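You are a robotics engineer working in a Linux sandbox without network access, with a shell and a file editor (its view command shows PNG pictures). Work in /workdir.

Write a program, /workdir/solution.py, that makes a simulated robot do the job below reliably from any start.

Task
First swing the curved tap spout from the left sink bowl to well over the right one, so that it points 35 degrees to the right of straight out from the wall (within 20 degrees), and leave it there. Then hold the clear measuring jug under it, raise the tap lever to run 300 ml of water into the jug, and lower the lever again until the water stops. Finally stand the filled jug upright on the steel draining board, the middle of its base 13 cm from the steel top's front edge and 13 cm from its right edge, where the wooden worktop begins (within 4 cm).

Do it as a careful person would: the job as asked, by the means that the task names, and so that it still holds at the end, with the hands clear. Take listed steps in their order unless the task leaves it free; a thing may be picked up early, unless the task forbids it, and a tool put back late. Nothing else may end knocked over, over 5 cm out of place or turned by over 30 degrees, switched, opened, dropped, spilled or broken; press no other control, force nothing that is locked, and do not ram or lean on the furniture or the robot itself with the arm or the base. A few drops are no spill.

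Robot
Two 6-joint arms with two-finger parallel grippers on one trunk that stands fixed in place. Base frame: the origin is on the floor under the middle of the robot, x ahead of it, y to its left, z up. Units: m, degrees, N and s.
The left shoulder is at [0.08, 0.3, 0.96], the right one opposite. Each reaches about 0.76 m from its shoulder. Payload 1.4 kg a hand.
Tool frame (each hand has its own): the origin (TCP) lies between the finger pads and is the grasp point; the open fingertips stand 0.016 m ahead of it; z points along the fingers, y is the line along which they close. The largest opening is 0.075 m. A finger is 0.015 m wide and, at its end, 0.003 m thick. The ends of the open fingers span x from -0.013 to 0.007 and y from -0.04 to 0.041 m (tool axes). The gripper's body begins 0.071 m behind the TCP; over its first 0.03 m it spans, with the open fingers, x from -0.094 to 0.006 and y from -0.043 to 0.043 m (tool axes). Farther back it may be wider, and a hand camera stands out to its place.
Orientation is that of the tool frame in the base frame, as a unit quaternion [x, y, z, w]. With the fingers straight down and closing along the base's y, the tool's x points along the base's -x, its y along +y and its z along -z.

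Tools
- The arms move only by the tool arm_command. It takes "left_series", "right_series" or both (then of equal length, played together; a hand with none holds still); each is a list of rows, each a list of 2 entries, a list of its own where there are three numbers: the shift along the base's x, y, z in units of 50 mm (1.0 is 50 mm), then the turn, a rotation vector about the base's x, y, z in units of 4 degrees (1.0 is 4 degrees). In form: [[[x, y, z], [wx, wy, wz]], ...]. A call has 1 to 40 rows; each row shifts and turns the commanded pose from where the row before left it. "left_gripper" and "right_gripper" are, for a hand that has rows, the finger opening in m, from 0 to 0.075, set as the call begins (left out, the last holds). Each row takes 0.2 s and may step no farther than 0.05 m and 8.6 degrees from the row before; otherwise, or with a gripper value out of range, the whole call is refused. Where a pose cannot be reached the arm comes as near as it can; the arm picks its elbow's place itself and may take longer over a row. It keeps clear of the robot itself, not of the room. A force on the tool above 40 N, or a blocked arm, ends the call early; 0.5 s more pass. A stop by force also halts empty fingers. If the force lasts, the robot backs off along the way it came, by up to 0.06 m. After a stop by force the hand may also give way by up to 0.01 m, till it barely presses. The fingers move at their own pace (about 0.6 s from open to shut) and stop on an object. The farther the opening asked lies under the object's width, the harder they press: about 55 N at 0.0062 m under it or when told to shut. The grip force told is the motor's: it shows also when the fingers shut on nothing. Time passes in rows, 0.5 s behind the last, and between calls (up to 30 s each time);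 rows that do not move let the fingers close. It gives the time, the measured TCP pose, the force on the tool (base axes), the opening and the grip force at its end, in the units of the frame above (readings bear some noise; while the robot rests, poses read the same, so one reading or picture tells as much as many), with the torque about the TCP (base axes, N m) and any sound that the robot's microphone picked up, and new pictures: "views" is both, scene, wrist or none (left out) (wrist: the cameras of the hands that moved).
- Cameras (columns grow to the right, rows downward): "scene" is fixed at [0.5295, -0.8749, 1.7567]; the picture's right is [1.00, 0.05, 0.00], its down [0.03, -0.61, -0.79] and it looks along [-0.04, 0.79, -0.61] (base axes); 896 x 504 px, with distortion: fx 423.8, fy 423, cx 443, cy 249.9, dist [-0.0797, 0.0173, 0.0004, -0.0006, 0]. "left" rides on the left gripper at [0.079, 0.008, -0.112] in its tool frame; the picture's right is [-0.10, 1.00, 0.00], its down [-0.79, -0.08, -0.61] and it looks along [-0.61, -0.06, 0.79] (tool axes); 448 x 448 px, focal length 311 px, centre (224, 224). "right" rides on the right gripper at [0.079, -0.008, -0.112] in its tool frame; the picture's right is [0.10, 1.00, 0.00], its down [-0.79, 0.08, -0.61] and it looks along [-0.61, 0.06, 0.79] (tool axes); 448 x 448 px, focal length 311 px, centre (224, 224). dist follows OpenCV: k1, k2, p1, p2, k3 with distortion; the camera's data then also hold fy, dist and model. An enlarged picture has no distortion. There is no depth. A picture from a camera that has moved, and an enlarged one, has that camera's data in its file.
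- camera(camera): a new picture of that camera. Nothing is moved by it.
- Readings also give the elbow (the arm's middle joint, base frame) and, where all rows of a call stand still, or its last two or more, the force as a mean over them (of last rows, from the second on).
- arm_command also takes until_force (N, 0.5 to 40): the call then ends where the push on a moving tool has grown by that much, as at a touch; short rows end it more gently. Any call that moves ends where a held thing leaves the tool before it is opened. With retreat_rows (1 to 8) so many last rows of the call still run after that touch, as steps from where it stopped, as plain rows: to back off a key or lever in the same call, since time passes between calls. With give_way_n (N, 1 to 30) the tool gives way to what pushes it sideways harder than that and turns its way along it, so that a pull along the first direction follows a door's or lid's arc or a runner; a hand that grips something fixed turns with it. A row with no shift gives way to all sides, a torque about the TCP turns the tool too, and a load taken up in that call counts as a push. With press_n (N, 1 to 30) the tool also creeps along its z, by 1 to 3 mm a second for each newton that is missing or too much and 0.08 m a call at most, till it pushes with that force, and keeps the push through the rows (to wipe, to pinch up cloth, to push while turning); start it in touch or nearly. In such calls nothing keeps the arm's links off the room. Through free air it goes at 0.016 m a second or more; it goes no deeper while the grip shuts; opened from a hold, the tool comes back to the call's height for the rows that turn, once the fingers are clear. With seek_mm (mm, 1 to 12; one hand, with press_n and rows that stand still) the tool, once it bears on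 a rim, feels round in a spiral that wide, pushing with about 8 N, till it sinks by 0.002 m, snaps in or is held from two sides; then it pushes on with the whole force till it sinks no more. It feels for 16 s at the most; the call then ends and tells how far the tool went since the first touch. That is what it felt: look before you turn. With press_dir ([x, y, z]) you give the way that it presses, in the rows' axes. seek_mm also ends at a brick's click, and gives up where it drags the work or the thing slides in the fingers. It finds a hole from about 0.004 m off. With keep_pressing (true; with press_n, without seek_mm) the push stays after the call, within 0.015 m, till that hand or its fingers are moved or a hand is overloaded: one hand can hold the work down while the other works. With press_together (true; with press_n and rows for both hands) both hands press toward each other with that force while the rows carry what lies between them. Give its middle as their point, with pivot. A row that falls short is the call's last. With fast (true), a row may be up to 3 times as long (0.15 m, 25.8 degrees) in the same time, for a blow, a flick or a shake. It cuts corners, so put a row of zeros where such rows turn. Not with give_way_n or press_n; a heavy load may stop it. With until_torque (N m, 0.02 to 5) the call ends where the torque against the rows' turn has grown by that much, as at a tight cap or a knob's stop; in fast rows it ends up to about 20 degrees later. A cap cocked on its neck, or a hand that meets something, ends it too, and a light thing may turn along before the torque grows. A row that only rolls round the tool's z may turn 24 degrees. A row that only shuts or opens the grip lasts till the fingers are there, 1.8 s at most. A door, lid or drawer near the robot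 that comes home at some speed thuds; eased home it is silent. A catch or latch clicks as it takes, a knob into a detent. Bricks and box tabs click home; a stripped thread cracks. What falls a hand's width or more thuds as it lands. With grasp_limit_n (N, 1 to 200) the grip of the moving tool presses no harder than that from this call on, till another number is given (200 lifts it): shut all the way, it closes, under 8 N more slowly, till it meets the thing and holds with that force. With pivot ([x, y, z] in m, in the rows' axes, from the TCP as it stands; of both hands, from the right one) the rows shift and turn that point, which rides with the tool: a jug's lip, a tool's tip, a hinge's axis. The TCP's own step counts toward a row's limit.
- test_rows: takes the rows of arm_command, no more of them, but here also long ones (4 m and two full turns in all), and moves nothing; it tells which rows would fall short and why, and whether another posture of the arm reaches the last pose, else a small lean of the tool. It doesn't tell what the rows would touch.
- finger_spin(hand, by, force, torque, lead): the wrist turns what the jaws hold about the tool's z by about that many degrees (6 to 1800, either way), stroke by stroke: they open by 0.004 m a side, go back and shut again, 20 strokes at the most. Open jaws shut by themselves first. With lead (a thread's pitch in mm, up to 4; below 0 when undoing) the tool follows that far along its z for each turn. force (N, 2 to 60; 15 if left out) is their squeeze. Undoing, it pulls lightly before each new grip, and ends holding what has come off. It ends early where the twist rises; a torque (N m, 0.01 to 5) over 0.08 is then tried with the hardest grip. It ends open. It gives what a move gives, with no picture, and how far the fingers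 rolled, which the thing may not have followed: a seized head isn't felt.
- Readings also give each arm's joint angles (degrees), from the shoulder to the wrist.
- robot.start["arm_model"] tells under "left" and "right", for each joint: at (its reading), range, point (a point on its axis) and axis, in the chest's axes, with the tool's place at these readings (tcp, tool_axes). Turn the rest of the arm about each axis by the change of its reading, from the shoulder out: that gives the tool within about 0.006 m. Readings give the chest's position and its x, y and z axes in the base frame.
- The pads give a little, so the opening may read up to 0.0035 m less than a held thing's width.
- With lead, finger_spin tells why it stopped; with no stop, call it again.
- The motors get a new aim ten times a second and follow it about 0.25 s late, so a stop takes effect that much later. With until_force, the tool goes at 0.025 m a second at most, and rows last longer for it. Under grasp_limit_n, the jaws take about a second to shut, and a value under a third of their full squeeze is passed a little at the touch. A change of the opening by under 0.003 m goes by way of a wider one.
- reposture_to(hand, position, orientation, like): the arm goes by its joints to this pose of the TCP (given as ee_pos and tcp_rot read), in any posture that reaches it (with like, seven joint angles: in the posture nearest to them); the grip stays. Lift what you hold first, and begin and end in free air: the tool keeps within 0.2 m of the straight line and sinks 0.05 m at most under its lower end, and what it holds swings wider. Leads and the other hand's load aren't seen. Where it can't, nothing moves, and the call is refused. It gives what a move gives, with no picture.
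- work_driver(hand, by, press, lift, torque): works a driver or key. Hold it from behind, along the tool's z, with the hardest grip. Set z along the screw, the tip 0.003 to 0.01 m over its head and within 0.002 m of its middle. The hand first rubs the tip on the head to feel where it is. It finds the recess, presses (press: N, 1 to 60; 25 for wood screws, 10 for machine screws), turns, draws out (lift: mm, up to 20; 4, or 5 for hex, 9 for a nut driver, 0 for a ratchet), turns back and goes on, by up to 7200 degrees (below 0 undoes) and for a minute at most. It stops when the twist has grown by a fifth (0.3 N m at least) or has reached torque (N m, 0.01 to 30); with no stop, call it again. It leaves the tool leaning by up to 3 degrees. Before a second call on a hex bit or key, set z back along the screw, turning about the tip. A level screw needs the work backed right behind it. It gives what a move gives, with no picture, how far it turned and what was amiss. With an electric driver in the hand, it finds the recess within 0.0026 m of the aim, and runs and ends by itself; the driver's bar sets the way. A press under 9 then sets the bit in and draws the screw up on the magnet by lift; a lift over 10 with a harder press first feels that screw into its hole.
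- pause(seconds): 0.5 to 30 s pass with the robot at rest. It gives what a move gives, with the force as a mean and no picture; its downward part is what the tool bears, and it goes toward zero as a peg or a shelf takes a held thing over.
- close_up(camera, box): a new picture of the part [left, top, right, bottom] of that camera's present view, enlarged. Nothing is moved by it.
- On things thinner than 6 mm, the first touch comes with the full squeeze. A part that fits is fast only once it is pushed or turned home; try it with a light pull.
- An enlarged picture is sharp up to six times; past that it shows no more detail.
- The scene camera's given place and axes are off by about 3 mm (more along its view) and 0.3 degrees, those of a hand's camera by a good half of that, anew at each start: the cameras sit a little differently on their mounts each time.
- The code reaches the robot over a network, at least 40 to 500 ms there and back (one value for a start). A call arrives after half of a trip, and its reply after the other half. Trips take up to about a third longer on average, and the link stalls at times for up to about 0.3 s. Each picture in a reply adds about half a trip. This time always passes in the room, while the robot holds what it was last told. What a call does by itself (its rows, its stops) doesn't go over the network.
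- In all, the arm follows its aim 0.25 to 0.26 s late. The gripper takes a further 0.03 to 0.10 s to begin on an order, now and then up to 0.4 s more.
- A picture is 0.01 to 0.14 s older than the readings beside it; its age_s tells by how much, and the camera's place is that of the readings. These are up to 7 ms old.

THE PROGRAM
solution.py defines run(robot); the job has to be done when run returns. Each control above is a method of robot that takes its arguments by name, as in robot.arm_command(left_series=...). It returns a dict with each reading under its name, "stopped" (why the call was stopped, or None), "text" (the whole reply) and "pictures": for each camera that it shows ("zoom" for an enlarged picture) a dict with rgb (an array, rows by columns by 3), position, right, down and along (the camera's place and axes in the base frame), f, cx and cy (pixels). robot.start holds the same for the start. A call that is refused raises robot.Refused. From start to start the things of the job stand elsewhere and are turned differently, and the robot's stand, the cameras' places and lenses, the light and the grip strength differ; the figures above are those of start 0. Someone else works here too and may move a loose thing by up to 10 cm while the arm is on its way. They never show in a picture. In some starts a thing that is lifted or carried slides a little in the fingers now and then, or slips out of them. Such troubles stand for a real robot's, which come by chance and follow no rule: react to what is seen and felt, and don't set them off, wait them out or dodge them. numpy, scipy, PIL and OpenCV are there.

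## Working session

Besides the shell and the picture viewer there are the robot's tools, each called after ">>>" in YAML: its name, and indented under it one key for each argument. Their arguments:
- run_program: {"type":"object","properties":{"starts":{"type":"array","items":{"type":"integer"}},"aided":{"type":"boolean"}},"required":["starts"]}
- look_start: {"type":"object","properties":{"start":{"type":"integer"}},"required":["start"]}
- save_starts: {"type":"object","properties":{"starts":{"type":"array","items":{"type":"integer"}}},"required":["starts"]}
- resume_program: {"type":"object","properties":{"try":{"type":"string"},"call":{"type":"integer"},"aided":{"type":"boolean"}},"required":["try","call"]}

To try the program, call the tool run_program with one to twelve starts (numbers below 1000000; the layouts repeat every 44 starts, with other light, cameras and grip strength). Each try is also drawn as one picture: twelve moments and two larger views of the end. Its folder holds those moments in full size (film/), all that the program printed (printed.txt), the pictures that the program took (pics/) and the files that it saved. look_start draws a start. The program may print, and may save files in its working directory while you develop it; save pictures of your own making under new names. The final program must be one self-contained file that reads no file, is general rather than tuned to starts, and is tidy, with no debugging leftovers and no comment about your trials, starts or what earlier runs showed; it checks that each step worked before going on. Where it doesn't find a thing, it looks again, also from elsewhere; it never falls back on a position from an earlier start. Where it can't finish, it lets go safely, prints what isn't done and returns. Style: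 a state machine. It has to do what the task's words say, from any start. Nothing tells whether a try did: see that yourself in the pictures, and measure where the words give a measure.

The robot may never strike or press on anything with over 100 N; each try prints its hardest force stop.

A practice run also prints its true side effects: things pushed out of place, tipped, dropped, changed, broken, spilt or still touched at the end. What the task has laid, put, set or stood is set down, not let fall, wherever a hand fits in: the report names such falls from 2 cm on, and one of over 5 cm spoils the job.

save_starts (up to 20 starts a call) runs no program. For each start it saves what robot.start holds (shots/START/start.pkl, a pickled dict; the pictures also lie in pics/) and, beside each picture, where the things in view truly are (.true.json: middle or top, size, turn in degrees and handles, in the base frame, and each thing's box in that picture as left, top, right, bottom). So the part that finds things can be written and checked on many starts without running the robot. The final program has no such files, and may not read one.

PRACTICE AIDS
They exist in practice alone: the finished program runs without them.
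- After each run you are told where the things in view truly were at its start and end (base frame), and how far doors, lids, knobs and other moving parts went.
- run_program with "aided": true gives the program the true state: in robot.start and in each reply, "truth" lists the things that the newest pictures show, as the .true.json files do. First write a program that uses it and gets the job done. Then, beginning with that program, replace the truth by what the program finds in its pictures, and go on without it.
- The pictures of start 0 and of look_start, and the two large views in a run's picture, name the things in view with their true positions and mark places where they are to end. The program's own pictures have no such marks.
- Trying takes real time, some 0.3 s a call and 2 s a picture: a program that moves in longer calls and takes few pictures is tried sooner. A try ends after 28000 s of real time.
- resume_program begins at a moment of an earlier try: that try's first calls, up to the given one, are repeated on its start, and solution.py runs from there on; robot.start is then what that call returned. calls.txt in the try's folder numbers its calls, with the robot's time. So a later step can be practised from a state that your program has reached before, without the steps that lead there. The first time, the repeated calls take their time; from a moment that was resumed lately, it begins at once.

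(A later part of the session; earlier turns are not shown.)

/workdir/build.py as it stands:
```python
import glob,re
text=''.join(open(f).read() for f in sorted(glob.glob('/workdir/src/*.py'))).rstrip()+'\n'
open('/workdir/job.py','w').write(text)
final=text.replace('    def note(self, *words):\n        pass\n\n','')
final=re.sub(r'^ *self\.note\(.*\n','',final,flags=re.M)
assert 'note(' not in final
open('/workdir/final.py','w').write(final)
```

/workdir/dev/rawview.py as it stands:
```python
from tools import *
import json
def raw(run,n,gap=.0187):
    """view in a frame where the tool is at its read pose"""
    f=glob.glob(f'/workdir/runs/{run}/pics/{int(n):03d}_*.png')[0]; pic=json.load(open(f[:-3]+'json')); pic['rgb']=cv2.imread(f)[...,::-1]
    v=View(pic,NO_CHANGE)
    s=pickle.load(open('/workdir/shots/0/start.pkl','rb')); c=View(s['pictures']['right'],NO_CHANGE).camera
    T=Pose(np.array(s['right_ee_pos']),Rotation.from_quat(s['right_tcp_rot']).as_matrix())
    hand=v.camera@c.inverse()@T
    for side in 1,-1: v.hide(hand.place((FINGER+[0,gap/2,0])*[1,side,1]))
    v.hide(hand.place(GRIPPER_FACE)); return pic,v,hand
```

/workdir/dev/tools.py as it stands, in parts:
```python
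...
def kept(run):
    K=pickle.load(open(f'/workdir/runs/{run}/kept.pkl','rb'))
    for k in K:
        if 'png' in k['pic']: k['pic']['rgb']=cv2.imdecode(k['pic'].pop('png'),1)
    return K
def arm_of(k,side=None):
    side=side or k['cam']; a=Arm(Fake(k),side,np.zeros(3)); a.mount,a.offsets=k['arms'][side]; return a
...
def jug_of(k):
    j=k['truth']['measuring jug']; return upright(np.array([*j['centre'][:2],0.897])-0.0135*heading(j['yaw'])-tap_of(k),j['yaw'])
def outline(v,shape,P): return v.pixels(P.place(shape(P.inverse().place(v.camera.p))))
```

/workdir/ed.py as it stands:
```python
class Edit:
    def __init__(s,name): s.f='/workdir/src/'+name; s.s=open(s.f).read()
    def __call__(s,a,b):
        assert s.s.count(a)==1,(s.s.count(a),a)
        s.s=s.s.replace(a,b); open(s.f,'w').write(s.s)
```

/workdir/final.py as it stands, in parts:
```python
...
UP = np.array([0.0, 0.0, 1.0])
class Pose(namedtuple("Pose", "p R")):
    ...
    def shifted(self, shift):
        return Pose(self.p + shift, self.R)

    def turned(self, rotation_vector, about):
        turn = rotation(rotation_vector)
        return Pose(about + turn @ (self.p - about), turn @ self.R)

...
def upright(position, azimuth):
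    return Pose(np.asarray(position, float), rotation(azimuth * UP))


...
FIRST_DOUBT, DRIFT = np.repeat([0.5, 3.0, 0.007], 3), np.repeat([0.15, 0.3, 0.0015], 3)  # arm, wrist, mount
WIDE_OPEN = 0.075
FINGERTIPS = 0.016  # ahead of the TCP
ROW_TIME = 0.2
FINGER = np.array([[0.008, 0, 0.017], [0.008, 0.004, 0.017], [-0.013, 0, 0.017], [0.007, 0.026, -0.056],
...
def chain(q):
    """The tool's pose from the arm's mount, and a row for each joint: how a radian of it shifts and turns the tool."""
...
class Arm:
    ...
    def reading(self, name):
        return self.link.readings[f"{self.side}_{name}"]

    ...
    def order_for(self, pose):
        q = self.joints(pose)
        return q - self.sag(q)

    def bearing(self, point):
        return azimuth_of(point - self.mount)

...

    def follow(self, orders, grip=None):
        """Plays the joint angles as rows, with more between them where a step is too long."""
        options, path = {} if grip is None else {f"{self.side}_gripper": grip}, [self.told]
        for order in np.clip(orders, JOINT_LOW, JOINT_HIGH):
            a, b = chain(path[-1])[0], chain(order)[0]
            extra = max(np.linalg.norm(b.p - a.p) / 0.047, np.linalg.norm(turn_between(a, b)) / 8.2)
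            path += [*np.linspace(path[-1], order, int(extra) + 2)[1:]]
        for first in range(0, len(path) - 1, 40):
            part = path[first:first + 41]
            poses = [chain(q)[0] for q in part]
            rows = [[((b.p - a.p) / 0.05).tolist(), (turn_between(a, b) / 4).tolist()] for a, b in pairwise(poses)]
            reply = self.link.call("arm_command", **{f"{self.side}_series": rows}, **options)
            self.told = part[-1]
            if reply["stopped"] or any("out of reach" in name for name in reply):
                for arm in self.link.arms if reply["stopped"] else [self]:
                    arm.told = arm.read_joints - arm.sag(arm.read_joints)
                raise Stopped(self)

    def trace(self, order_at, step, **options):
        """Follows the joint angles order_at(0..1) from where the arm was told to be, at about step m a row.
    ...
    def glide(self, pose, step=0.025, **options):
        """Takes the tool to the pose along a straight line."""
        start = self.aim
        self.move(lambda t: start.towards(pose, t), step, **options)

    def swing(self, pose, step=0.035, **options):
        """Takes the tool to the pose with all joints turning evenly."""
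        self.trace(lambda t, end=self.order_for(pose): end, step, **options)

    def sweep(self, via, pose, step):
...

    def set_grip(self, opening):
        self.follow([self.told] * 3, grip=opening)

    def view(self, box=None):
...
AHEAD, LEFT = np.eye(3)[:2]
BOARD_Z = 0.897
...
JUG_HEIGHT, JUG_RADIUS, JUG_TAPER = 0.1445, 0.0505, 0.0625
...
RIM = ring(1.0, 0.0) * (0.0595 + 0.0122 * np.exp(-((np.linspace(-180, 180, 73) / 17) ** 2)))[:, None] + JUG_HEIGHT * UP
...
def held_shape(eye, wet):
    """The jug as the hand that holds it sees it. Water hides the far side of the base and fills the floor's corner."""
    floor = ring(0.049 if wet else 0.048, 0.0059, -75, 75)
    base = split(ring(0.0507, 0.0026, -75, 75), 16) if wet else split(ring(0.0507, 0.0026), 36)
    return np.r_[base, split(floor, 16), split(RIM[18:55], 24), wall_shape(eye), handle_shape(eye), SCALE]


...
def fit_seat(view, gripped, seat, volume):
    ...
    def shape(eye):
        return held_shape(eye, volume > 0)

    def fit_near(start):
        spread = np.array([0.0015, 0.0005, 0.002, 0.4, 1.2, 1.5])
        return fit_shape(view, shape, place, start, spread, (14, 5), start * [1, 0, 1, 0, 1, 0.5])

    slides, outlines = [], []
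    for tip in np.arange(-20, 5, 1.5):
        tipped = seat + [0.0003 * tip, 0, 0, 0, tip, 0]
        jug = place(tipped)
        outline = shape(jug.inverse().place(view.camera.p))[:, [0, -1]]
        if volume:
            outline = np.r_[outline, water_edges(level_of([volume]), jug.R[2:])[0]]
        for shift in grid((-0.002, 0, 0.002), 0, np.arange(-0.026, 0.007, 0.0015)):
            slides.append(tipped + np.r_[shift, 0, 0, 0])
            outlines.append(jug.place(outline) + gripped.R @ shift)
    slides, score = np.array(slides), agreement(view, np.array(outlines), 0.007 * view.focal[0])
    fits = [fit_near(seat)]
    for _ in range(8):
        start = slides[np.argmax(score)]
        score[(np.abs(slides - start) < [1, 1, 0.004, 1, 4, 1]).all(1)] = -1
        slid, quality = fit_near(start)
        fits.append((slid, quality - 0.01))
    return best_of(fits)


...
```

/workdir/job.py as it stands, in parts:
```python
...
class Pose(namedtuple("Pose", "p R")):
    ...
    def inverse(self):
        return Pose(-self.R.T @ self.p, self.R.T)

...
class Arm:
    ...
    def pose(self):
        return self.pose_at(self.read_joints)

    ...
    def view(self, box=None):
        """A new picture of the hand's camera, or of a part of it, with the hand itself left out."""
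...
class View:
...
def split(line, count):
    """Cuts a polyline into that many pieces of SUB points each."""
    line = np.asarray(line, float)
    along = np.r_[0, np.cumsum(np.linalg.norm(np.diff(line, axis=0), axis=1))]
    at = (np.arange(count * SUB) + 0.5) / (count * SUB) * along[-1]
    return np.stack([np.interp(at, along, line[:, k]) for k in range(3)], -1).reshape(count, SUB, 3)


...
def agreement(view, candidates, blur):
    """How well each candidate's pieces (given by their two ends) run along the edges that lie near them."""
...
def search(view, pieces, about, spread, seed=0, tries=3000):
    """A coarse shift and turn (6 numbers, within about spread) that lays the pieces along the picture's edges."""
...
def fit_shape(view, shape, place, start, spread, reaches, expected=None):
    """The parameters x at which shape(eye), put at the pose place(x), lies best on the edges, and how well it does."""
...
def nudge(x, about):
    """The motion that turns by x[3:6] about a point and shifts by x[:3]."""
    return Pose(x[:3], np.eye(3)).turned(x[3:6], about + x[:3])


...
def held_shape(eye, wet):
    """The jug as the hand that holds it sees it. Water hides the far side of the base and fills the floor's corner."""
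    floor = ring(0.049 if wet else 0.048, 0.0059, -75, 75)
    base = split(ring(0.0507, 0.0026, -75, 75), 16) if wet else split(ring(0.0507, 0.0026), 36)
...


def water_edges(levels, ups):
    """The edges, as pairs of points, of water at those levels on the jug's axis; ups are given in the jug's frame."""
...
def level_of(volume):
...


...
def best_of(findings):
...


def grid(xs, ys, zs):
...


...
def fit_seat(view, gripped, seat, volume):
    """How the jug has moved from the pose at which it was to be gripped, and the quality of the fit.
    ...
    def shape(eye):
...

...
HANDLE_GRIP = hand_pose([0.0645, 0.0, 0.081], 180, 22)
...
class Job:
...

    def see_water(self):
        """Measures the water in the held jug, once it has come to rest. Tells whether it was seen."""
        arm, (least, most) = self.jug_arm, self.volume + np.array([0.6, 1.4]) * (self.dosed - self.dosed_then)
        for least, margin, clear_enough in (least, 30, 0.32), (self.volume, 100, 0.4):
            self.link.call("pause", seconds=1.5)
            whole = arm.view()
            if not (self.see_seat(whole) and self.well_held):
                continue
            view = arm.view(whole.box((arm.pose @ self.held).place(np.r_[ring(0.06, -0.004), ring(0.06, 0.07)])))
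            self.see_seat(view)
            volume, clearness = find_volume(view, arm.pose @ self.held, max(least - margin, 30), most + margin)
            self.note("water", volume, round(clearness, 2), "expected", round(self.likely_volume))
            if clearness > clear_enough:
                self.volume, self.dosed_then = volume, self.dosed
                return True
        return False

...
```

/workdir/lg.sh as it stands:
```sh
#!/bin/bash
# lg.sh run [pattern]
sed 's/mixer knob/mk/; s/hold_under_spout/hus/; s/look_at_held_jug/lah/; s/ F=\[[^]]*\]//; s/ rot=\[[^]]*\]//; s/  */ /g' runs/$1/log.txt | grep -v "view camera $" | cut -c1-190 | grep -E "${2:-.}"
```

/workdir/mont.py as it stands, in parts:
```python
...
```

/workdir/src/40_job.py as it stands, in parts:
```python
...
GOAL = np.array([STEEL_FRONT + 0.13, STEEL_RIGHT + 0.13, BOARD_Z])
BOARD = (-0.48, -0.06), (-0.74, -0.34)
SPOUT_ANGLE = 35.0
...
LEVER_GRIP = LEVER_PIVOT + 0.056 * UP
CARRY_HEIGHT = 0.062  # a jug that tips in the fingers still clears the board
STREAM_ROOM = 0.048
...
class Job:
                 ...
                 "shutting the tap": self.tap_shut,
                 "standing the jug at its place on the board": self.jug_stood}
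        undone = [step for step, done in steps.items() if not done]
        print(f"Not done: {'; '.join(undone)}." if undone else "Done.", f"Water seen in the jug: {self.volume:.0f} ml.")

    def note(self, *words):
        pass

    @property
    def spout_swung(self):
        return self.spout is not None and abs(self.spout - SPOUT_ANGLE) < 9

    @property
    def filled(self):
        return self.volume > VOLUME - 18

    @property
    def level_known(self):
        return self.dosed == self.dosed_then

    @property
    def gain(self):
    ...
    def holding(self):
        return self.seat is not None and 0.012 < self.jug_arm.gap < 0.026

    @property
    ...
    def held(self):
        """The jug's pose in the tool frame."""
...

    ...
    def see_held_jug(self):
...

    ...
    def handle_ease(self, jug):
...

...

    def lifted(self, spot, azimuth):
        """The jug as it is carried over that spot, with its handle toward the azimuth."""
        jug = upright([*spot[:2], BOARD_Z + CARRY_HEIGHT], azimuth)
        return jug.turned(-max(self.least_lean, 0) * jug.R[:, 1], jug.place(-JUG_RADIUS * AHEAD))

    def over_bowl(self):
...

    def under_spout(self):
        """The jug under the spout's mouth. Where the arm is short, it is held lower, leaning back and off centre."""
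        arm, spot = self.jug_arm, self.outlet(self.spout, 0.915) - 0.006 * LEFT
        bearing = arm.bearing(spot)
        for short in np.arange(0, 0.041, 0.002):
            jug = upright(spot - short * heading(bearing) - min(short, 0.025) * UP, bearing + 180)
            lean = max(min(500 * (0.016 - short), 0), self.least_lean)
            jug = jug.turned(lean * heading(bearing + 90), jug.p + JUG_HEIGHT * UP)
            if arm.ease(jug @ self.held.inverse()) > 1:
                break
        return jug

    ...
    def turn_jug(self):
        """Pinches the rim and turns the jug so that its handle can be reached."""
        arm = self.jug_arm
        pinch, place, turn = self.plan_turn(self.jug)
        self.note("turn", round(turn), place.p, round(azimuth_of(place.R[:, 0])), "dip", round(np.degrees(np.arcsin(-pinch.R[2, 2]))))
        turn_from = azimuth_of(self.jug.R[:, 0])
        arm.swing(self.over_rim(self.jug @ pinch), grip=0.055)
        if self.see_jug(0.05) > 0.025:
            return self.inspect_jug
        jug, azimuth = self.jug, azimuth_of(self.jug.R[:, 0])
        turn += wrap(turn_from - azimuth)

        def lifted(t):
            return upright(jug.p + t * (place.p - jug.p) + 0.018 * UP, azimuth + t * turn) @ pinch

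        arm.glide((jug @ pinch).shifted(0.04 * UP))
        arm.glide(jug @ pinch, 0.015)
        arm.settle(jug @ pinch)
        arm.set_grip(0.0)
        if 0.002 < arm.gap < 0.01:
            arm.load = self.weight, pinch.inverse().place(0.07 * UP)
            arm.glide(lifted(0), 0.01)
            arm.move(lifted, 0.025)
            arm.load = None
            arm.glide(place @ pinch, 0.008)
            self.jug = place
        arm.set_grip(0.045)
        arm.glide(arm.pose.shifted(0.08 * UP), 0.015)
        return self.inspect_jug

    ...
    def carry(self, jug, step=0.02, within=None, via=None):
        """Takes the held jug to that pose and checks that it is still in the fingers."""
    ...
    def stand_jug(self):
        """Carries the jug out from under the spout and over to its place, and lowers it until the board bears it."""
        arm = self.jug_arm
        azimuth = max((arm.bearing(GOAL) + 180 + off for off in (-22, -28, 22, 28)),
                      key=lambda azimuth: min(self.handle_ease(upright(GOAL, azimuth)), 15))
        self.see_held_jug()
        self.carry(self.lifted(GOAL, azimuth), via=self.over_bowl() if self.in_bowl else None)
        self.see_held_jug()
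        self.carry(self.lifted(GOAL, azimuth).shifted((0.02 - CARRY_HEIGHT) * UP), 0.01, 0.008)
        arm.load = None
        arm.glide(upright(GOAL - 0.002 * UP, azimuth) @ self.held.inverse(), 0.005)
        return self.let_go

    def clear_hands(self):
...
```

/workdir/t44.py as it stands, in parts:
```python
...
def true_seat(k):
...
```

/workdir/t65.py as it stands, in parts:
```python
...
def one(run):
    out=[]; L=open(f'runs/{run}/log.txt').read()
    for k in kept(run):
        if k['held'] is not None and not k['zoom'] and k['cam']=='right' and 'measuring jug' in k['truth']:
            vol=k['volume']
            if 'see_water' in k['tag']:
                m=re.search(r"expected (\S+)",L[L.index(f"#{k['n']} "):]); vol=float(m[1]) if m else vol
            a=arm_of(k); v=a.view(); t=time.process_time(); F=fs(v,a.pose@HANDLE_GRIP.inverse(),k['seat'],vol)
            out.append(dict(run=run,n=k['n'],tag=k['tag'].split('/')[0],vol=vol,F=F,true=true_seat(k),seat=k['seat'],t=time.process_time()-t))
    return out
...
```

```bash
cd /workdir && ./lg.sh 055_start252 | sed -n '60,135p' | cut -c1-200
```

```text
#41 t=97.3 turn_jug/glide r at=[-0.31 -0.412 1.027] err=[ 1 0 -3] dq=[ 0.5 -0.2 0.2 0.2] gap=0.0549 
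#42 t=99.2 turn_jug/set_grip r at=[-0.308 -0.413 1.028] err=[ 2 -2 -1] dq=[ 0.4 -0.3 -0.1 -0.4] gap=0.0045 
#43 t=101.3 turn_jug/glide r at=[-0.31 -0.414 1.047] err=[-6 -1 -9] dq=[ 0.4 0.7 1.1 -0.3] gap=0.0042 
#44 t=106.5 turn_jug r at=[-0.242 -0.401 1.051] err=[-3 1 -5] dq=[-0.1 0.9 0.2 1. ] gap=0.0042 
#45 t=108.8 turn_jug/glide r at=[-0.245 -0.4 1.029] err=[-2 0 0] dq=[ 0.1 -0.5 1.1 0. ] gap=0.0042 
#46 t=110.5 turn_jug/set_grip r at=[-0.245 -0.401 1.029] err=[-2 0 0] dq=[ 0.1 -0.4 1. 0.1] gap=0.0445 
#47 t=115.5 turn_jug/glide r at=[-0.246 -0.4 1.111] err=[-1 0 3] dq=[-0.5 0.2 -0.2 -0.2] gap=0.0445 
#48 t=118.5 inspect_jug/swing r at=[-0.427 -0.423 1.13 ] err=[1 1 0] dq=[ 0.4 -0.4 0.3 -0.6] gap=0.0748 
#49 inspect_jug/see_jug/look/view camera TRUE jug [-0.274 -0.451] yaw -163.0 tilt 0 foot 0.897 spout 32.2 lever 0.0 mk 0.0
 > look right 0.31 [-0. -1. -1.] [-0.1 0.2 -0.1]
#50 inspect_jug/see_jug/view close_up TRUE jug [-0.274 -0.451] yaw -163.0 tilt 0 foot 0.897 spout 32.2 lever 0.0 mk 0.0
 > see jug 0.25 [-0.274 -0.451 0.899] -163
#51 t=122.9 take_jug/swing r at=[-0.389 -0.485 1.066] err=[0 1 4] dq=[-0.6 -0.1 -0.1 -0.8] gap=0.0748 
#52 take_jug/see_jug/look/view camera TRUE jug [-0.274 -0.451] yaw -163.0 tilt 0 foot 0.897 spout 32.2 lever 0.0 mk 0.0
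 > look right 0.28 [2. 1. 1.] [ 0.3 -0. 0.1]
#53 take_jug/see_jug/view close_up TRUE jug [-0.274 -0.451] yaw -163.0 tilt 0 foot 0.897 spout 32.2 lever 0.0 mk 0.0
 > see jug 0.26 [-0.273 -0.453 0.899] -163
#54 t=130.7 take_jug/glide r at=[-0.334 -0.472 0.982] err=[ 1 -1 5] dq=[-0.6 -0.4 0.6 -0.8] gap=0.0748 
#55 t=131.9 take_jug/settle r at=[-0.335 -0.47 0.978] err=[0 0 4] dq=[-0.6 -0.2 0.4 -0.5] gap=0.0748 
#56 t=133.8 take_jug/set_grip r at=[-0.335 -0.47 0.976] err=[0 1 2] dq=[-0.5 0. 0.1 -0.5] gap=0.0181 
#57 take_jug/see_held_jug/look/view camera TRUE jug [-0.273 -0.449] yaw -163.0 tilt 0 foot 0.897 spout 32.2 lever 0.0 mk 0.0
 > look right 0.24 [-1. 0. 0.] [ 0. -0. -0.1]
 > seat 0.19 [-4.1 0.3 -0.6 -0.1 1.1 -0.4]
#58 t=138.4 take_jug/carry/glide r at=[-0.334 -0.469 1.036] err=[ -5 0 -20] dq=[ 1. 1.3 1.1 -0.6] gap=0.0181 
#59 hus/see_held_jug/look/view camera TRUE jug [-0.271 -0.45 ] yaw -164.0 tilt 1 foot 0.952 spout 32.2 lever 0.0 mk 0.0
 > look right 0.24 [-1. -0. -1.] [ 0.1 0.1 -0.3]
 > seat 0.2 [-2.8 0.3 -0.7 0.2 1.3 -0.5]
 > under 393.0 0.39668054207610215
#60 t=144.9 hus/carry/glide r at=[-0.307 -0.17 1.05 ] err=[ -6 -3 -16] dq=[ 0.2 0.7 2.5 -0.3] gap=0.0199 
#61 hus/see_held_jug/look/view camera TRUE jug [-0.272 -0.155] yaw -155.0 tilt 41 foot 0.87 spout 32.2 lever 0.0 mk 0.0
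 > look right 0.24 [ 1. -1. -2.] [-1. 0.3 0.1]
 > seat 0.07 [ -3.7 -0.3 -3.4 0.2 -19.4 1.1]
#62 stand_jug/see_held_jug/look/view camera TRUE jug [-0.272 -0.155] yaw -155.0 tilt 41 foot 0.87 spout 32.2 lever 0.0 mk 0.0
 > look right 0.24 [ 1. -1. -0.] [-0.4 0. 0.1]
 > seat 0.07 [-10.1 1.4 -27.6 0.2 -16.5 0. ]
#63 t=154.3 stand_jug/carry/sweep r at=[-0.394 -0.497 1.055] err=[2 3 0] dq=[-0.1 0.2 -0.4 0.6] gap=0.0201 
#64 stand_jug/see_held_jug/look/view camera TRUE jug [-0.365 -0.521] yaw 137.0 tilt 40 foot 0.878 spout 32.2 lever 0.0 mk 0.0
 > look right 0.36 [1. 0. 1.] [ 0.2 -0.8 0.1]
 > seat 0.06 [ -0.5 -0.4 -25.7 -0.2 -3.9 -2.3]
#65 t=158.0 stand_jug/carry/glide r at=[-0.383 -0.502 1.05 ] err=[12 -2 37] dq=[-1.5 -1.8 -4.6 -0.9] gap=0.0201 
#66 t=160.0 stand_jug/carry/settle r at=[-0.383 -0.502 1.043] err=[35 -6 78] dq=[ -3.1 -3.7 -11.6 -2.2] gap=0.0201 
#67 t=162.6 stand_jug/carry/settle r at=[-0.38 -0.504 1.05 ] err=[ 67 -13 122] dq=[ -4.5 -5.5 -21. -4.1] gap=0.0201 stopped in row 6 (right hand): the arm was blocked; the commanded pose is 
#68 hus/see_held_jug/look/view camera TRUE jug [-0.344 -0.532] yaw 138.0 tilt 33 foot 0.877 spout 32.2 lever 0.0 mk 0.0
 > look right 0.35 [-2. -1. 1.] [-0. -0.3 -0.1]
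 > seat 0.08 [-3.2 0.3 -6. 0.5 3.6 -2.7]
#69 stand_jug/see_held_jug/look/view camera TRUE jug [-0.344 -0.532] yaw 138.0 tilt 33 foot 0.877 spout 32.2 lever 0.0 mk 0.0
 > look right 0.35 [0. 0. 0.] [0. 0. 0.]
 > seat 0.09 [-3.2 0.4 -4.6 0.5 2.7 -2.8]
#70 t=167.5 stand_jug/carry/glide r at=[-0.392 -0.496 1.05 ] err=[ 4 4 -5] dq=[ 0.7 0.1 -0.2 1.1] gap=0.0201 
#71 stand_jug/see_held_jug/look/view camera TRUE jug [-0.353 -0.529] yaw 137.0 tilt 32 foot 0.88 spout 32.2 lever 0.0 mk 0.0
 > look right 0.36 [0. 0. 1.] [-0. -0.1 -0. ]
 > seat 0.07 [ -3.9 0.4 -2.4 -0.3 -18.9 -1.2]
#72 t=171.1 stand_jug/carry/glide r at=[-0.382 -0.502 1.042] err=[13 -2 29] dq=[-0.3 -2.2 -3.4 -1.1] gap=0.0201 
#73 t=173.1 stand_jug/carry/settle r at=[-0.386 -0.499 1.016] err=[31 -3 45] dq=[ 0.2 -2.6 -9.4 -1.8] gap=0.0203 
#74 t=174.7 stand_jug/carry/settle r at=[-0.418 -0.494 0.959] err=[17 0 4] dq=[ 2.5 -0.6 -4.8 -0.6] gap=0.0195 
#75 t=176.6 stand_jug/carry/settle r at=[-0.424 -0.494 0.962] err=[ -6 5 -30] dq=[3.3 1.1 1.7 1.1] gap=0.0195 
#76 t=180.7 stand_jug/glide r at=[-0.408 -0.497 0.957] err=[ -7 1 -19] dq=[ 2.1 -0.3 3.3 0.4] gap=0.0195 
#77 t=182.5 let_go/set_grip r at=[-0.409 -0.496 0.951] err=[ -8 2 -25] dq=[2.6 0.1 3.3 0.8] gap=0.0751 
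#78 t=188.3 let_go/glide r at=[-0.462 -0.455 1.033] err=[-10 4 -29] dq=[0.9 3.9 0. 2.2] gap=0.0751 
#79 t=190.5 inspect_jug/swing r at=[-0.521 -0.474 1.099] err=[ -7 3 -31] dq=[-0.1 6.1 -0.5 -1.9] gap=0.0751 
#80 inspect_jug/see_jug/look/view camera TRUE jug [-0.315 -0.589] yaw 138.0 tilt 0 foot 0.897 spout 32.2 lever 0.0 mk 0.0
 > look right 0.36 [-1. -0. -2.] [ 0.4 -0.2 0. ]
#81 inspect_jug/see_jug/view close_up TRUE jug [-0.315 -0.589] yaw 138.0 tilt 0 foot 0.897 spout 32.2 lever 0.0 mk 0.0
 > see jug 0.21 [-0.317 -0.59 0.9 ] 138
#82 t=194.0 inspect_jug/swing r at=[-0.471 -0.511 1.1 ] err=[-12 6 -29] dq=[-0.5 5.8 0.4 -1.2] gap=0.0751 
#83 inspect_jug/see_jug/look/view camera TRUE jug [-0.315 -0.589] yaw 138.0 tilt 0 foot 0.897 spout 32.2 lever 0.0 mk 0.0
 > look right 0.31 [ 0. 0. -1.] [ 0.2 0. -0. ]
#84 inspect_jug/see_jug/view close_up TRUE jug [-0.315 -0.589] yaw 138.0 tilt 0 foot 0.897 spout 32.2 lever 0.0 mk 0.0
 > see jug 0.26 [-0.317 -0.591 0.897] 138
#85 t=197.9 take_jug/swing r at=[-0.415 -0.507 1.037] err=[-10 3 -25] dq=[1.4 2.3 1.5 1.6] gap=0.0751 
#86 take_jug/see_jug/look/view camera TRUE jug [-0.315 -0.589] yaw 138.0 tilt 0 foot 0.897 spout 32.2 lever 0.0 mk 0.0
 > look right 0.33 [-2. -0. 1.] [-0.1 -0.1 -0.1]
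#87 take_jug/see_jug/view close_up TRUE jug [-0.315 -0.589] yaw 138.0 tilt 0 foot 0.897 spout 32.2 lever 0.0 mk 0.0
 > see jug 0.27 [-0.317 -0.589 0.898] 138
#88 t=205.6 take_jug/glide r at=[-0.372 -0.542 0.954] err=[ -8 4 -24] dq=[ 1.9 -0. 3.7 0.3] gap=0.0751 
#89 t=207.3 take_jug/settle r at=[-0.368 -0.546 0.972] err=[ -9 4 -31] dq=[ 2.2 0.3 4.3 -0.1] gap=0.0751 
```

```bash
cd /workdir && grep -h "stopped in row" runs/05[5]_start*/log.txt | cut -c1-600 | head -3; cat runs/055_start252/printed.txt | head; ls runs/055_start252; sed -n 1,5p runs/055_start252/calls.txt
```

```text
#67 t=162.6 stand_jug/carry/settle r at=[-0.38  -0.504  1.05 ] err=[ 67 -13 122] dq=[ -4.5  -5.5 -21.   -4.1] F=[0.8, -0.6, 1.0] gap=0.0201 stopped in row 6 (right hand): the arm was blocked; the commanded pose is now the measured one {'stopped in row 6 (right hand)': 'the arm was blocked; the commanded pose is now the measured one'}
Done. Water seen in the jug: 295 ml.
calls.txt
film
film.png
kept.pkl
log.txt
pics
printed.txt
solution.py
1 0.2 s camera
2 4.6 s arm_command
3 4.9 s camera
4 11.6 s arm_command
5 11.9 s camera
```

```bash
cd /workdir && cat > t70.py <<'EOF'
import sys; sys.path.insert(0,'dev')
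from rawview import *
from t44 import true_seat
S=np.array([1e3,1e3,1e3,1,1,1]); D=[]
def hs(eye,wet,full):
    s=held_shape(eye,wet)
    return np.r_[s,split(np.r_[RIM[54:],RIM[1:19]],24)] if full else s
def fs(view,gripped,seat,volume,full=True,xs=(-.002,0,.002),n=8):
    place=lambda x:gripped@nudge(x,HANDLE_MIDDLE); shape=lambda e:hs(e,volume>0,full)
    def fit_near(start): return fit_shape(view, shape, place, start, np.array([0.0015, 0.0005, 0.002, 0.4, 1.2, 1.5]), (14, 5), start * [1, 0, 1, 0, 1, 0.5])
    slides, outlines = [], []
    for tip in np.arange(4, -60-seat[4], -1.5):
        tipped = seat + [0.0003 * max(tip,-15), 0, 0, 0, tip, 0]; jug = place(tipped)
        outline = shape(jug.inverse().place(view.camera.p))[:, [0, -1]]
        if volume: outline = np.r_[outline, water_edges(level_of([volume]), jug.R[2:])[0]]
        for shift in grid(xs, 0, np.arange(-0.026, 0.007, .0015)):
            slides.append(tipped + np.r_[shift, 0, 0, 0]); outlines.append(jug.place(outline) + gripped.R @ shift)
    slides, score = np.array(slides), agreement(view, np.array(outlines), .007 * view.focal[0]); fits=[fit_near(seat)]
    for _ in range(n):
        start = slides[np.argmax(score)]
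        score[(np.abs(slides - start) < [1, 1, 0.004, 1, 4, 1]).all(1)] = -1
        x,q=fit_near(start); fits.append((x,q-.01))
    return fits
if __name__=='__main__':
  for run,ns in ('055_start252',(61,62,64,68,71)),('055_start256',(62,63,65)):
    for k in kept(run):
        if k['n'] in ns: a=arm_of(k); D.append((run,k['n'],k['pic'],a.view(),a.pose@HANDLE_GRIP.inverse(),true_seat(k),k['seat']))
  for n in 59,63,71:
    pic,v,hand=raw('052_start254',n,.021); D.append(('254',n,pic,v,hand@HANDLE_GRIP.inverse(),np.array([-10,0,-15,0,-50,0.]),np.array([-.0045,0,-.002,0,0,0])))
  def one(d):
    run,n,pic,v,g,t,seat=d; o=f'{run} {n} true {t[[0,2,4]].round()}'
    for full in False,True:
        t0=time.process_time(); F=fs(v,g,seat,0,full); i=int(np.argmax([q for _,q in F])); x,q=F[i]
        o+=f' | {i} {q:.2f} {(x*S).round()} {time.process_time()-t0:.1f}s'
    return o
  print('\n'.join(Pool(2).map(one,D)))
EOF
python3 t70.py
python3 - <<'EOF'
import re,glob,numpy as np
E=[]
for f in sorted(glob.glob('/workdir/runs/0[345]*/log.txt')):
    L=open(f).read()
    if 'stopped' in L or 'out of reach' in L: continue
    for l in L.splitlines():
        m=re.match(r'#\d+ t=\S+ (\S*swing) . at=.*err=\[([^]]*)\]',l)
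        if m: E.append((np.linalg.norm(list(map(int,m[2].split()))),m[1],f[14:-8]))
E.sort(reverse=True); print(len(E),E[:6],np.percentile([e[0] for e in E],[50,90,99]))
EOF
```

```text
055_start252 61 true [-10.  -9. -40.] | 3 0.13 [-11.   0.  -9.   0. -39.   0.] 0.6s | 1 0.13 [ -8.   1.  -9.   0. -39.  -0.] 0.6s
055_start252 62 true [ -9.  -7. -40.] | 2 0.13 [-10.   0.  -9.   0. -39.   0.] 0.5s | 1 0.14 [ -8.   1.  -9.   0. -39.  -0.] 0.6s
055_start252 64 true [ -8.  -5. -42.] | 8 0.18 [ -6.   0. -10.   0. -40.  -0.] 0.6s | 1 0.21 [ -6.  -0. -11.   0. -39.  -0.] 0.6s
055_start252 68 true [ -9.  -6. -42.] | 5 0.23 [ -7.   0. -10.   0. -40.  -0.] 0.5s | 7 0.24 [ -7.   0. -10.   1. -40.  -0.] 0.6s
055_start252 71 true [-12. -10. -33.] | 1 0.22 [ -9.  -0. -13.  -0. -31.   1.] 0.6s | 1 0.23 [-10.   0. -13.  -0. -31.   1.] 0.6s
055_start256 62 true [ -6. -11. -35.] | 3 0.09 [-14.   1. -14.  -0. -41.   1.] 0.5s | 6 0.09 [-14.   1. -14.  -0. -41.   1.] 0.6s
055_start256 63 true [ -8. -10. -35.] | 3 0.10 [-12.   1. -15.   0. -41.   1.] 0.5s | 1 0.09 [-13.   1. -15.   0. -41.   1.] 0.6s
055_start256 65 true [-10.  -9. -36.] | 4 0.09 [-12.   0. -14.  -0. -51.  -4.] 0.5s | 1 0.08 [-15.   1. -17.  -0. -41.   0.] 0.6s
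254 59 true [-10. -15. -50.] | 8 0.07 [ -9.   0.  -8.  -0. -30.  -2.] 0.5s | 7 0.07 [-10.   1.  -9.  -0. -25.  -3.] 0.6s
254 63 true [-10. -15. -50.] | 1 0.20 [ -8.   0.  -5.  -1. -56.   1.] 0.5s | 1 0.18 [-10.  -0.  -8.  -0. -55.   1.] 0.6s
254 71 true [-10. -15. -50.] | 6 0.16 [ -8.  -0.  -8.  -1. -51.   2.] 0.6s | 2 0.21 [ -6.  -2. -14.  -1. -49.   1.] 0.6s
1077 [(np.float64(65.26867548832288), 'stand_jug/swing', '031_start23'), (np.float64(62.37788069500277), 'leave_spout/swing', '030_start14'), (np.float64(60.73713855624086), 'leave_spout/swing', '030_start20'), (np.float64(57.85326265648291), 'stand_jug/swing', '031_start22'), (np.float64(55.98214000911362), 'stand_jug/swing', '031_start25'), (np.float64(55.14526271584895), 'stand_jug/swing', '031_start24')] [ 3.16227766  5.09901951 18.41422037]
```

```bash
cd /workdir && cat > t70.py <<'EOF'
import sys; sys.path.insert(0,'dev')
from rawview import *
from t44 import true_seat
S=np.array([1e3,1e3,1e3,1,1,1]); D=[]
def hs(eye,wet,full):
    s=held_shape(eye,wet)
    return np.r_[s,split(np.r_[RIM[54:],RIM[1:19]],24)] if full else s
def fs(view,gripped,seat,volume,tips,twists,full=True,xs=(-.002,0,.002),n=8):
    place=lambda x:gripped@nudge(x,HANDLE_MIDDLE); shape=lambda e:hs(e,volume>0,full)
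    def fit_near(start): return fit_shape(view, shape, place, start, np.array([0.0015, 0.0005, 0.002, 0.4, 1.2, 1.5]), (14, 5), start * [1, 0, 1, 0, 1, 0.5])
    slides, outlines = [], []
    for tip,tw in product(tips,twists):
        tipped = seat + [0.0003 * max(tip,-15), 0, 0, 0.008*tip*tw, tip, tw]; jug = place(tipped)
        outline = shape(jug.inverse().place(view.camera.p))[:, [0, -1]]
        if volume: outline = np.r_[outline, water_edges(level_of([volume]), jug.R[2:])[0]]
        for shift in grid(xs, 0, np.arange(-0.026, 0.007, .0015)):
            slides.append(tipped + np.r_[shift, 0, 0, 0]); outlines.append(jug.place(outline) + gripped.R @ shift)
    slides, score = np.array(slides), agreement(view, np.array(outlines), .007 * view.focal[0]); fits=[fit_near(seat)]
    for _ in range(n):
        start = slides[np.argmax(score)]
        score[(np.abs(slides - start) < [1, 1, 0.004, 9, 4, 9]).all(1)] = -1
        x,q=fit_near(start); fits.append((x,q-.01))
    return fits
if __name__=='__main__':
  for run,ns in ('055_start252',(61,62,64,68,71)),('055_start256',(62,63,65)):
    for k in kept(run):
        if k['n'] in ns: a=arm_of(k); D.append((run,k['n'],k['pic'],a.view(),a.pose@HANDLE_GRIP.inverse(),true_seat(k),k['seat']))
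  for n in 59,63,71:
    pic,v,hand=raw('052_start254',n,.021); D.append(('254',n,pic,v,hand@HANDLE_GRIP.inverse(),np.array([-10,0,-15,0,-50,0.]),np.array([-.0045,0,-.002,0,0,0])))
  def one(d):
    run,n,pic,v,g,t,seat=d; o=f'{run} {n} true {t[[0,2,4]].round()}'
    for tw in (-4,0,4),(-5,-2.5,0,2.5,5):
        t0=time.process_time(); F=fs(v,g,seat,0,np.arange(4, -60-seat[4], -1.5),tw); i=int(np.argmax([q for _,q in F])); x,q=F[i]
        o+=f' | {i} {q:.2f} {(x*S).round()} {time.process_time()-t0:.1f}s'
    return o
  print('\n'.join(Pool(2).map(one,D)))
EOF
python3 t70.py
python3 - <<'EOF'
import re,glob,numpy as np
E=[]
for f in sorted(glob.glob('/workdir/runs/0[345]*/log.txt')):
    if f[14:17]<'035': continue
    L=open(f).read()
    if 'stopped' in L or 'out of reach' in L: continue
    for l in L.splitlines():
        m=re.match(r'#\d+ t=\S+ (\S*swing) . at=.*err=\[([^]]*)\]',l)
        if m: E.append((round(np.linalg.norm(list(map(int,m[2].split())))),m[1],f[14:-8]))
E.sort(reverse=True); print(len(E),E[:8],np.percentile([e[0] for e in E],[50,90,99]))
EOF
```

```text
055_start252 61 true [-10.  -9. -40.] | 1 0.13 [ -8.   1.  -9.   0. -39.  -0.] 1.1s | 1 0.13 [ -8.   1.  -9.   0. -39.  -0.] 1.4s
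055_start252 62 true [ -9.  -7. -40.] | 1 0.14 [ -8.   1.  -9.   0. -39.  -0.] 1.0s | 1 0.14 [ -8.   1.  -9.   0. -39.  -0.] 1.4s
055_start252 64 true [ -8.  -5. -42.] | 1 0.21 [ -6.  -0. -11.   0. -39.  -0.] 1.1s | 1 0.21 [ -6.  -0. -11.   0. -39.  -0.] 1.4s
055_start252 68 true [ -9.  -6. -42.] | 7 0.24 [ -7.   0. -10.   1. -40.  -0.] 1.0s | 7 0.24 [ -7.   0. -10.   1. -40.  -0.] 1.5s
055_start252 71 true [-12. -10. -33.] | 1 0.23 [-10.   0. -13.  -0. -31.   1.] 1.0s | 1 0.23 [-10.  -0. -13.  -0. -31.   1.] 1.4s
055_start256 62 true [ -6. -11. -35.] | 3 0.14 [-12.   1.  -9.   1. -35.  -3.] 1.0s | 3 0.14 [-12.   1.  -9.   1. -35.  -3.] 1.4s
055_start256 63 true [ -8. -10. -35.] | 1 0.15 [ -9.   1. -11.   1. -34.  -3.] 1.0s | 1 0.15 [ -9.   1. -11.   1. -34.  -3.] 1.5s
055_start256 65 true [-10.  -9. -36.] | 1 0.21 [ -8.   1. -12.   1. -34.  -3.] 1.0s | 1 0.21 [ -8.   0. -12.   1. -34.  -3.] 1.4s
254 59 true [-10. -15. -50.] | 6 0.16 [-11.   1.  -7.   0. -14.  -4.] 1.0s | 3 0.17 [-10.   0. -20.   0. -12.  -3.] 1.4s
254 63 true [-10. -15. -50.] | 1 0.18 [-10.  -0.  -8.  -0. -55.   1.] 1.0s | 3 0.18 [-10.  -0.  -8.  -0. -55.   1.] 1.3s
254 71 true [-10. -15. -50.] | 7 0.21 [ -7.  -2. -13.  -1. -50.   1.] 1.0s | 1 0.21 [ -7.  -2. -12.  -1. -50.   1.] 1.4s
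907 [(8, 'check_spout/swing', '049_start58'), (8, 'check_spout/swing', '042_start1'), (7, 'take_jug/swing', '049_start46'), (7, 'leave_lever/swing', '035_start30'), (7, 'check_spout/swing', '037_start43'), (6, 'turn_jug/swing', '037_start36'), (6, 'place_hands/swing', '044_start58'), (6, 'place_hands/swing', '037_start42')] [3. 5. 6.]
```

```bash
cd /workdir && cat > t71.py <<'EOF'
import sys; sys.path.insert(0,'dev')
from tools import *
from t44 import true_seat
from t70 import fs
import re
S=np.array([1e3,1e3,1e3,1,1,1])
def one(run):
    out=[]; L=open(f'runs/{run}/log.txt').read()
    for k in kept(run):
        if k['held'] is not None and not k['zoom'] and k['cam']=='right' and 'measuring jug' in k['truth']:
            vol=k['volume']
            if 'see_water' in k['tag']:
                m=re.search(r"expected (\S+)",L[L.index(f"#{k['n']} "):]); vol=float(m[1]) if m else vol
            a=arm_of(k); v=a.view(); g=a.pose@HANDLE_GRIP.inverse()
            out.append(dict(run=run,n=k['n'],tag=k['tag'].split('/')[0],vol=vol,F=fs(v,g,k['seat'],vol,np.arange(4,-60-k['seat'][4],-1.5),(-4,0,4),n=12),old=fit_seat(v,g,k['seat'],vol),true=true_seat(k),seat=k['seat']))
    return out
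runs=[r for r in sorted(os.listdir('runs')) if any(r.startswith(a) for a in sys.argv[1:])]
R=sum(Pool(2).map(one,runs,1),[]); pickle.dump(R,open('dev/k71.pkl','wb'))
for d in R:
    (a,qa),(b,qb)=d['old'],best_of(d['F'])
    if abs((a-b)*S@[0,0,1,0,2,0])>4 or abs(a-b)[2]>.004 or qb<.11: print(d['run'],d['n'],d['tag'][:6],round(d['vol']),f'old {qa:.2f}',(a*S)[[2,4,5]].round(),f'new {qb:.2f} #{np.argmax([q for _,q in d["F"]])}',(b*S)[[2,4,5]].round(),'true',d['true'][[2,4,5]].round(),'had',(d['seat']*S)[[2,4]].round())
print(len(R))
EOF
time python3 t71.py 035 036 037 038 039 040 041 044 045 055
```

```text
Still running in the background as job /tmp/bash_jobs.1000/c07c9927401e (pid 5653).
```

```bash
cd /tmp/bash_jobs.1000/c07c9927401e; cat stdout | head; tail -30 stderr
```

```text
multiprocessing.pool.RemoteTraceback: 
"""
Traceback (most recent call last):
  File "/workdir/t71.py", line 8, in one
    out=[]; L=open(f'runs/{run}/log.txt').read()
              ~~~~^^^^^^^^^^^^^^^^^^^^^^^
FileNotFoundError: [Errno 2] No such file or directory: 'runs/038_start100/log.txt'
"""

The above exception was the direct cause of the following exception:

Traceback (most recent call last):
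  File "/workdir/t71.py", line 18, in <module>
    R=sum(Pool(2).map(one,runs,1),[]); pickle.dump(R,open('dev/k71.pkl','wb'))
          ~~~~~~~~~~~^^^^^^^^^^^^
FileNotFoundError: [Errno 2] No such file or directory: 'runs/038_start100/log.txt'

real	11m59.894s
user	23m8.506s
sys	0m17.828s
```

```bash
cd /workdir && cp -r src dev/src_055 && python3 - <<'EOF'
from ed import Edit
rep=Edit('30_vision.py')
rep('split(RIM[18:55], 24), wall_shape','split(RIM, 48), wall_shape')
rep('''    for tip in np.arange(-20, 5, 1.5):
        tipped = seat + [0.0003 * tip, 0, 0, 0, tip, 0]
''','''    for tip, twist in product(np.arange(4, min(-60 - seat[4], 0), -1.5), (-4, 0, 4)):
        tipped = seat + [0.0003 * max(tip, -15), 0, 0, np.radians(tip) * twist / 2, tip, twist]
''')
rep('[1, 1, 0.004, 1, 4, 1]','[1, 1, 0.004, 9, 4, 9]')
rep('    for _ in range(8):\n        start = slides','    for _ in range(12):\n        start = slides')

rep=Edit('20_arm.py')
rep('''WIDE_OPEN = 0.075
''','''WIDE_OPEN = 0.075
FULL_SQUEEZE, LIGHT_SQUEEZE = 200, 4  # N
''')
rep('''    def follow(self, orders, grip=None):
        """Plays the joint angles as rows, with more between them where a step is too long."""
        options, path = {} if grip is None else {f"{self.side}_gripper": grip}, [self.told]
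''','''    def follow(self, orders, grip=None, squeeze=FULL_SQUEEZE):
        """Plays the joint angles as rows, with more between them where a step is too long."""
        options, path = {} if grip is None else {f"{self.side}_gripper": grip, "grasp_limit_n": squeeze}, [self.told]
''')
rep('''        """Takes the tool to the pose with all joints turning evenly."""
        self.trace(lambda t, end=self.order_for(pose): end, step, **options)
''','''        """Takes the empty hand to the pose through free air, with all joints turning evenly."""
        self.trace(lambda t, end=self.order_for(pose): end, step, **options)
        if np.linalg.norm(chain(self.told)[0].p - chain(self.read_joints)[0].p) > 0.012:
            self.told = self.read_joints  # a stop has shifted the commanded pose
''')
rep('''    def set_grip(self, opening):
        self.follow([self.told] * 3, grip=opening)
''','''    def set_grip(self, opening, squeeze=FULL_SQUEEZE):
        self.follow([self.told] * 3, opening, squeeze)
''')

rep=Edit('40_job.py')
rep('''BOARD = (-0.48''','''ROOMY_SPOT = np.array([-0.25, -0.5, BOARD_Z])  # here the arm can also hold its hand level
BOARD = (-0.48''')
rep('''CARRY_HEIGHT = 0.062  # a jug that tips in the fingers still clears the board''','''CARRY_HEIGHT = 0.062  # a jug that tips a little in the fingers still clears the board''')
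rep('''    @property
    def least_lean(self):
        """How far the held jug has to lean away from the hand, so that the soft wrist can lift it without stalling."""
        return np.clip(16 * (self.weight - 4.1), -10, 20) - min(self.seat[4], 0)

''','')
rep('''        return self.seat is not None and 0.012 < self.jug_arm.gap < 0.026
''','''        arm = self.jug_arm
        return self.seat is not None and 0.012 < arm.gap < 0.026 and arm.reading("finger_force") > 3 * LIGHT_SQUEEZE
''')
rep('''    def lifted(self, spot, azimuth):
        """The jug as it is carried over that spot, with its handle toward the azimuth."""
        jug = upright([*spot[:2], BOARD_Z + CARRY_HEIGHT], azimuth)
        return jug.turned(-max(self.least_lean, 0) * jug.R[:, 1], jug.place(-JUG_RADIUS * AHEAD))
''','''    def least_lean(self, weight):
        """How far the jug has to lean away from the hand, for the soft wrist to lift the weight without stalling
        and for the hand's camera to stay off the board."""
        return np.clip(16 * (weight - 4.1), -10, 20) - 0.6 * min(self.seat[4], 0)

    def lifted(self, spot, azimuth, height=CARRY_HEIGHT):
        """The held jug at that height over the spot, with its handle toward the azimuth."""
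        jug = upright([*spot[:2], BOARD_Z + height], azimuth)
        lean = max(self.least_lean(self.weight if height > 0 else 0.0), 0)
        return jug.turned(-lean * jug.R[:, 1], jug.place(-JUG_RADIUS * AHEAD))
''')
rep('''0), self.least_lean)''','''0), self.least_lean(self.weight))''')
rep('''        """Carries the jug out from under the spout and over to its place, and lowers it until the board bears it."""
        arm = self.jug_arm
        azimuth = max((arm.bearing(GOAL) + 180 + off for off in (-22, -28, 22, 28)),
                      key=lambda azimuth: min(self.handle_ease(upright(GOAL, azimuth)), 15))
        self.see_held_jug()
        self.carry(self.lifted(GOAL, azimuth), via=self.over_bowl() if self.in_bowl else None)
        self.see_held_jug()
        self.carry(self.lifted(GOAL, azimuth).shifted((0.02 - CARRY_HEIGHT) * UP), 0.01, 0.008)
        arm.load = None
        arm.glide(upright(GOAL - 0.002 * UP, azimuth) @ self.held.inverse(), 0.005)
        return self.let_go
''','''        """Carries the jug over to its place (if it hangs askew, to a roomier one) and lowers it till the board bears it.

        The grip is eased for the last of the way, so that the handle can turn in it until the base lies flat."""
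        self.see_held_jug()
        arm, tip = self.jug_arm, self.seat[4]
        spot = GOAL if tip > -17 else ROOMY_SPOT
        azimuth = max((arm.bearing(spot) + 180 + off for off in (-22, -28, 22, 28)),
                      key=lambda azimuth: min(self.handle_ease(upright(spot, azimuth)), 15))
        self.carry(self.lifted(spot, azimuth), via=self.over_bowl() if self.in_bowl else None)
        seen = self.see_held_jug() or self.see_held_jug()
        if abs(self.seat[4] - tip) > 8:
            return self.stand_jug
        self.carry(self.lifted(spot, azimuth, 0.02), 0.01, 0.008 if seen else None)
        arm.load = None
        arm.glide(self.lifted(spot, azimuth, -0.002) @ self.held.inverse(), 0.005)
        arm.set_grip(0.0, LIGHT_SQUEEZE)
        self.seat[4] = 0.0
        arm.glide(upright(spot, azimuth) @ self.held.inverse(), 0.006)
        return self.let_go
''')
EOF
python3 build.py; awk 'length>120' final.py
sed -i "s/^runs=.*/runs=[r for r in sorted(os.listdir('runs')) if any(r.startswith(a) for a in sys.argv[1:]) and os.path.exists(f'runs\/{r}\/kept.pkl')]/; s/^from t70 import fs/from t70 import fs\nimport final_051/; s/old=fit_seat(/old=final_051.fit_seat(/; s/(-4,0,4),n=12)/(-4,0,4),False,n=12)/" t71.py
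cp dev/wrapper.py solution.py
```

```text
        """Carries the jug over to its place (if it hangs askew, to a roomier one) and lowers it till the board bears it.
```

```bash
cd /workdir && python3 - <<'EOF'
from ed import Edit
rep=Edit('40_job.py')
rep('''Carries the jug over to its place (if it hangs askew, to a roomier one) and lowers it till the board bears it.''','''Carries the jug to its place (if it hangs askew, to a roomier one) and lowers it until the board bears it.''')
EOF
python3 build.py; awk 'length>120' final.py; (nohup python3 t71.py 035 036 037 044 045 055 > v/t71.txt 2>&1 &)
```

```text
(no output)
```

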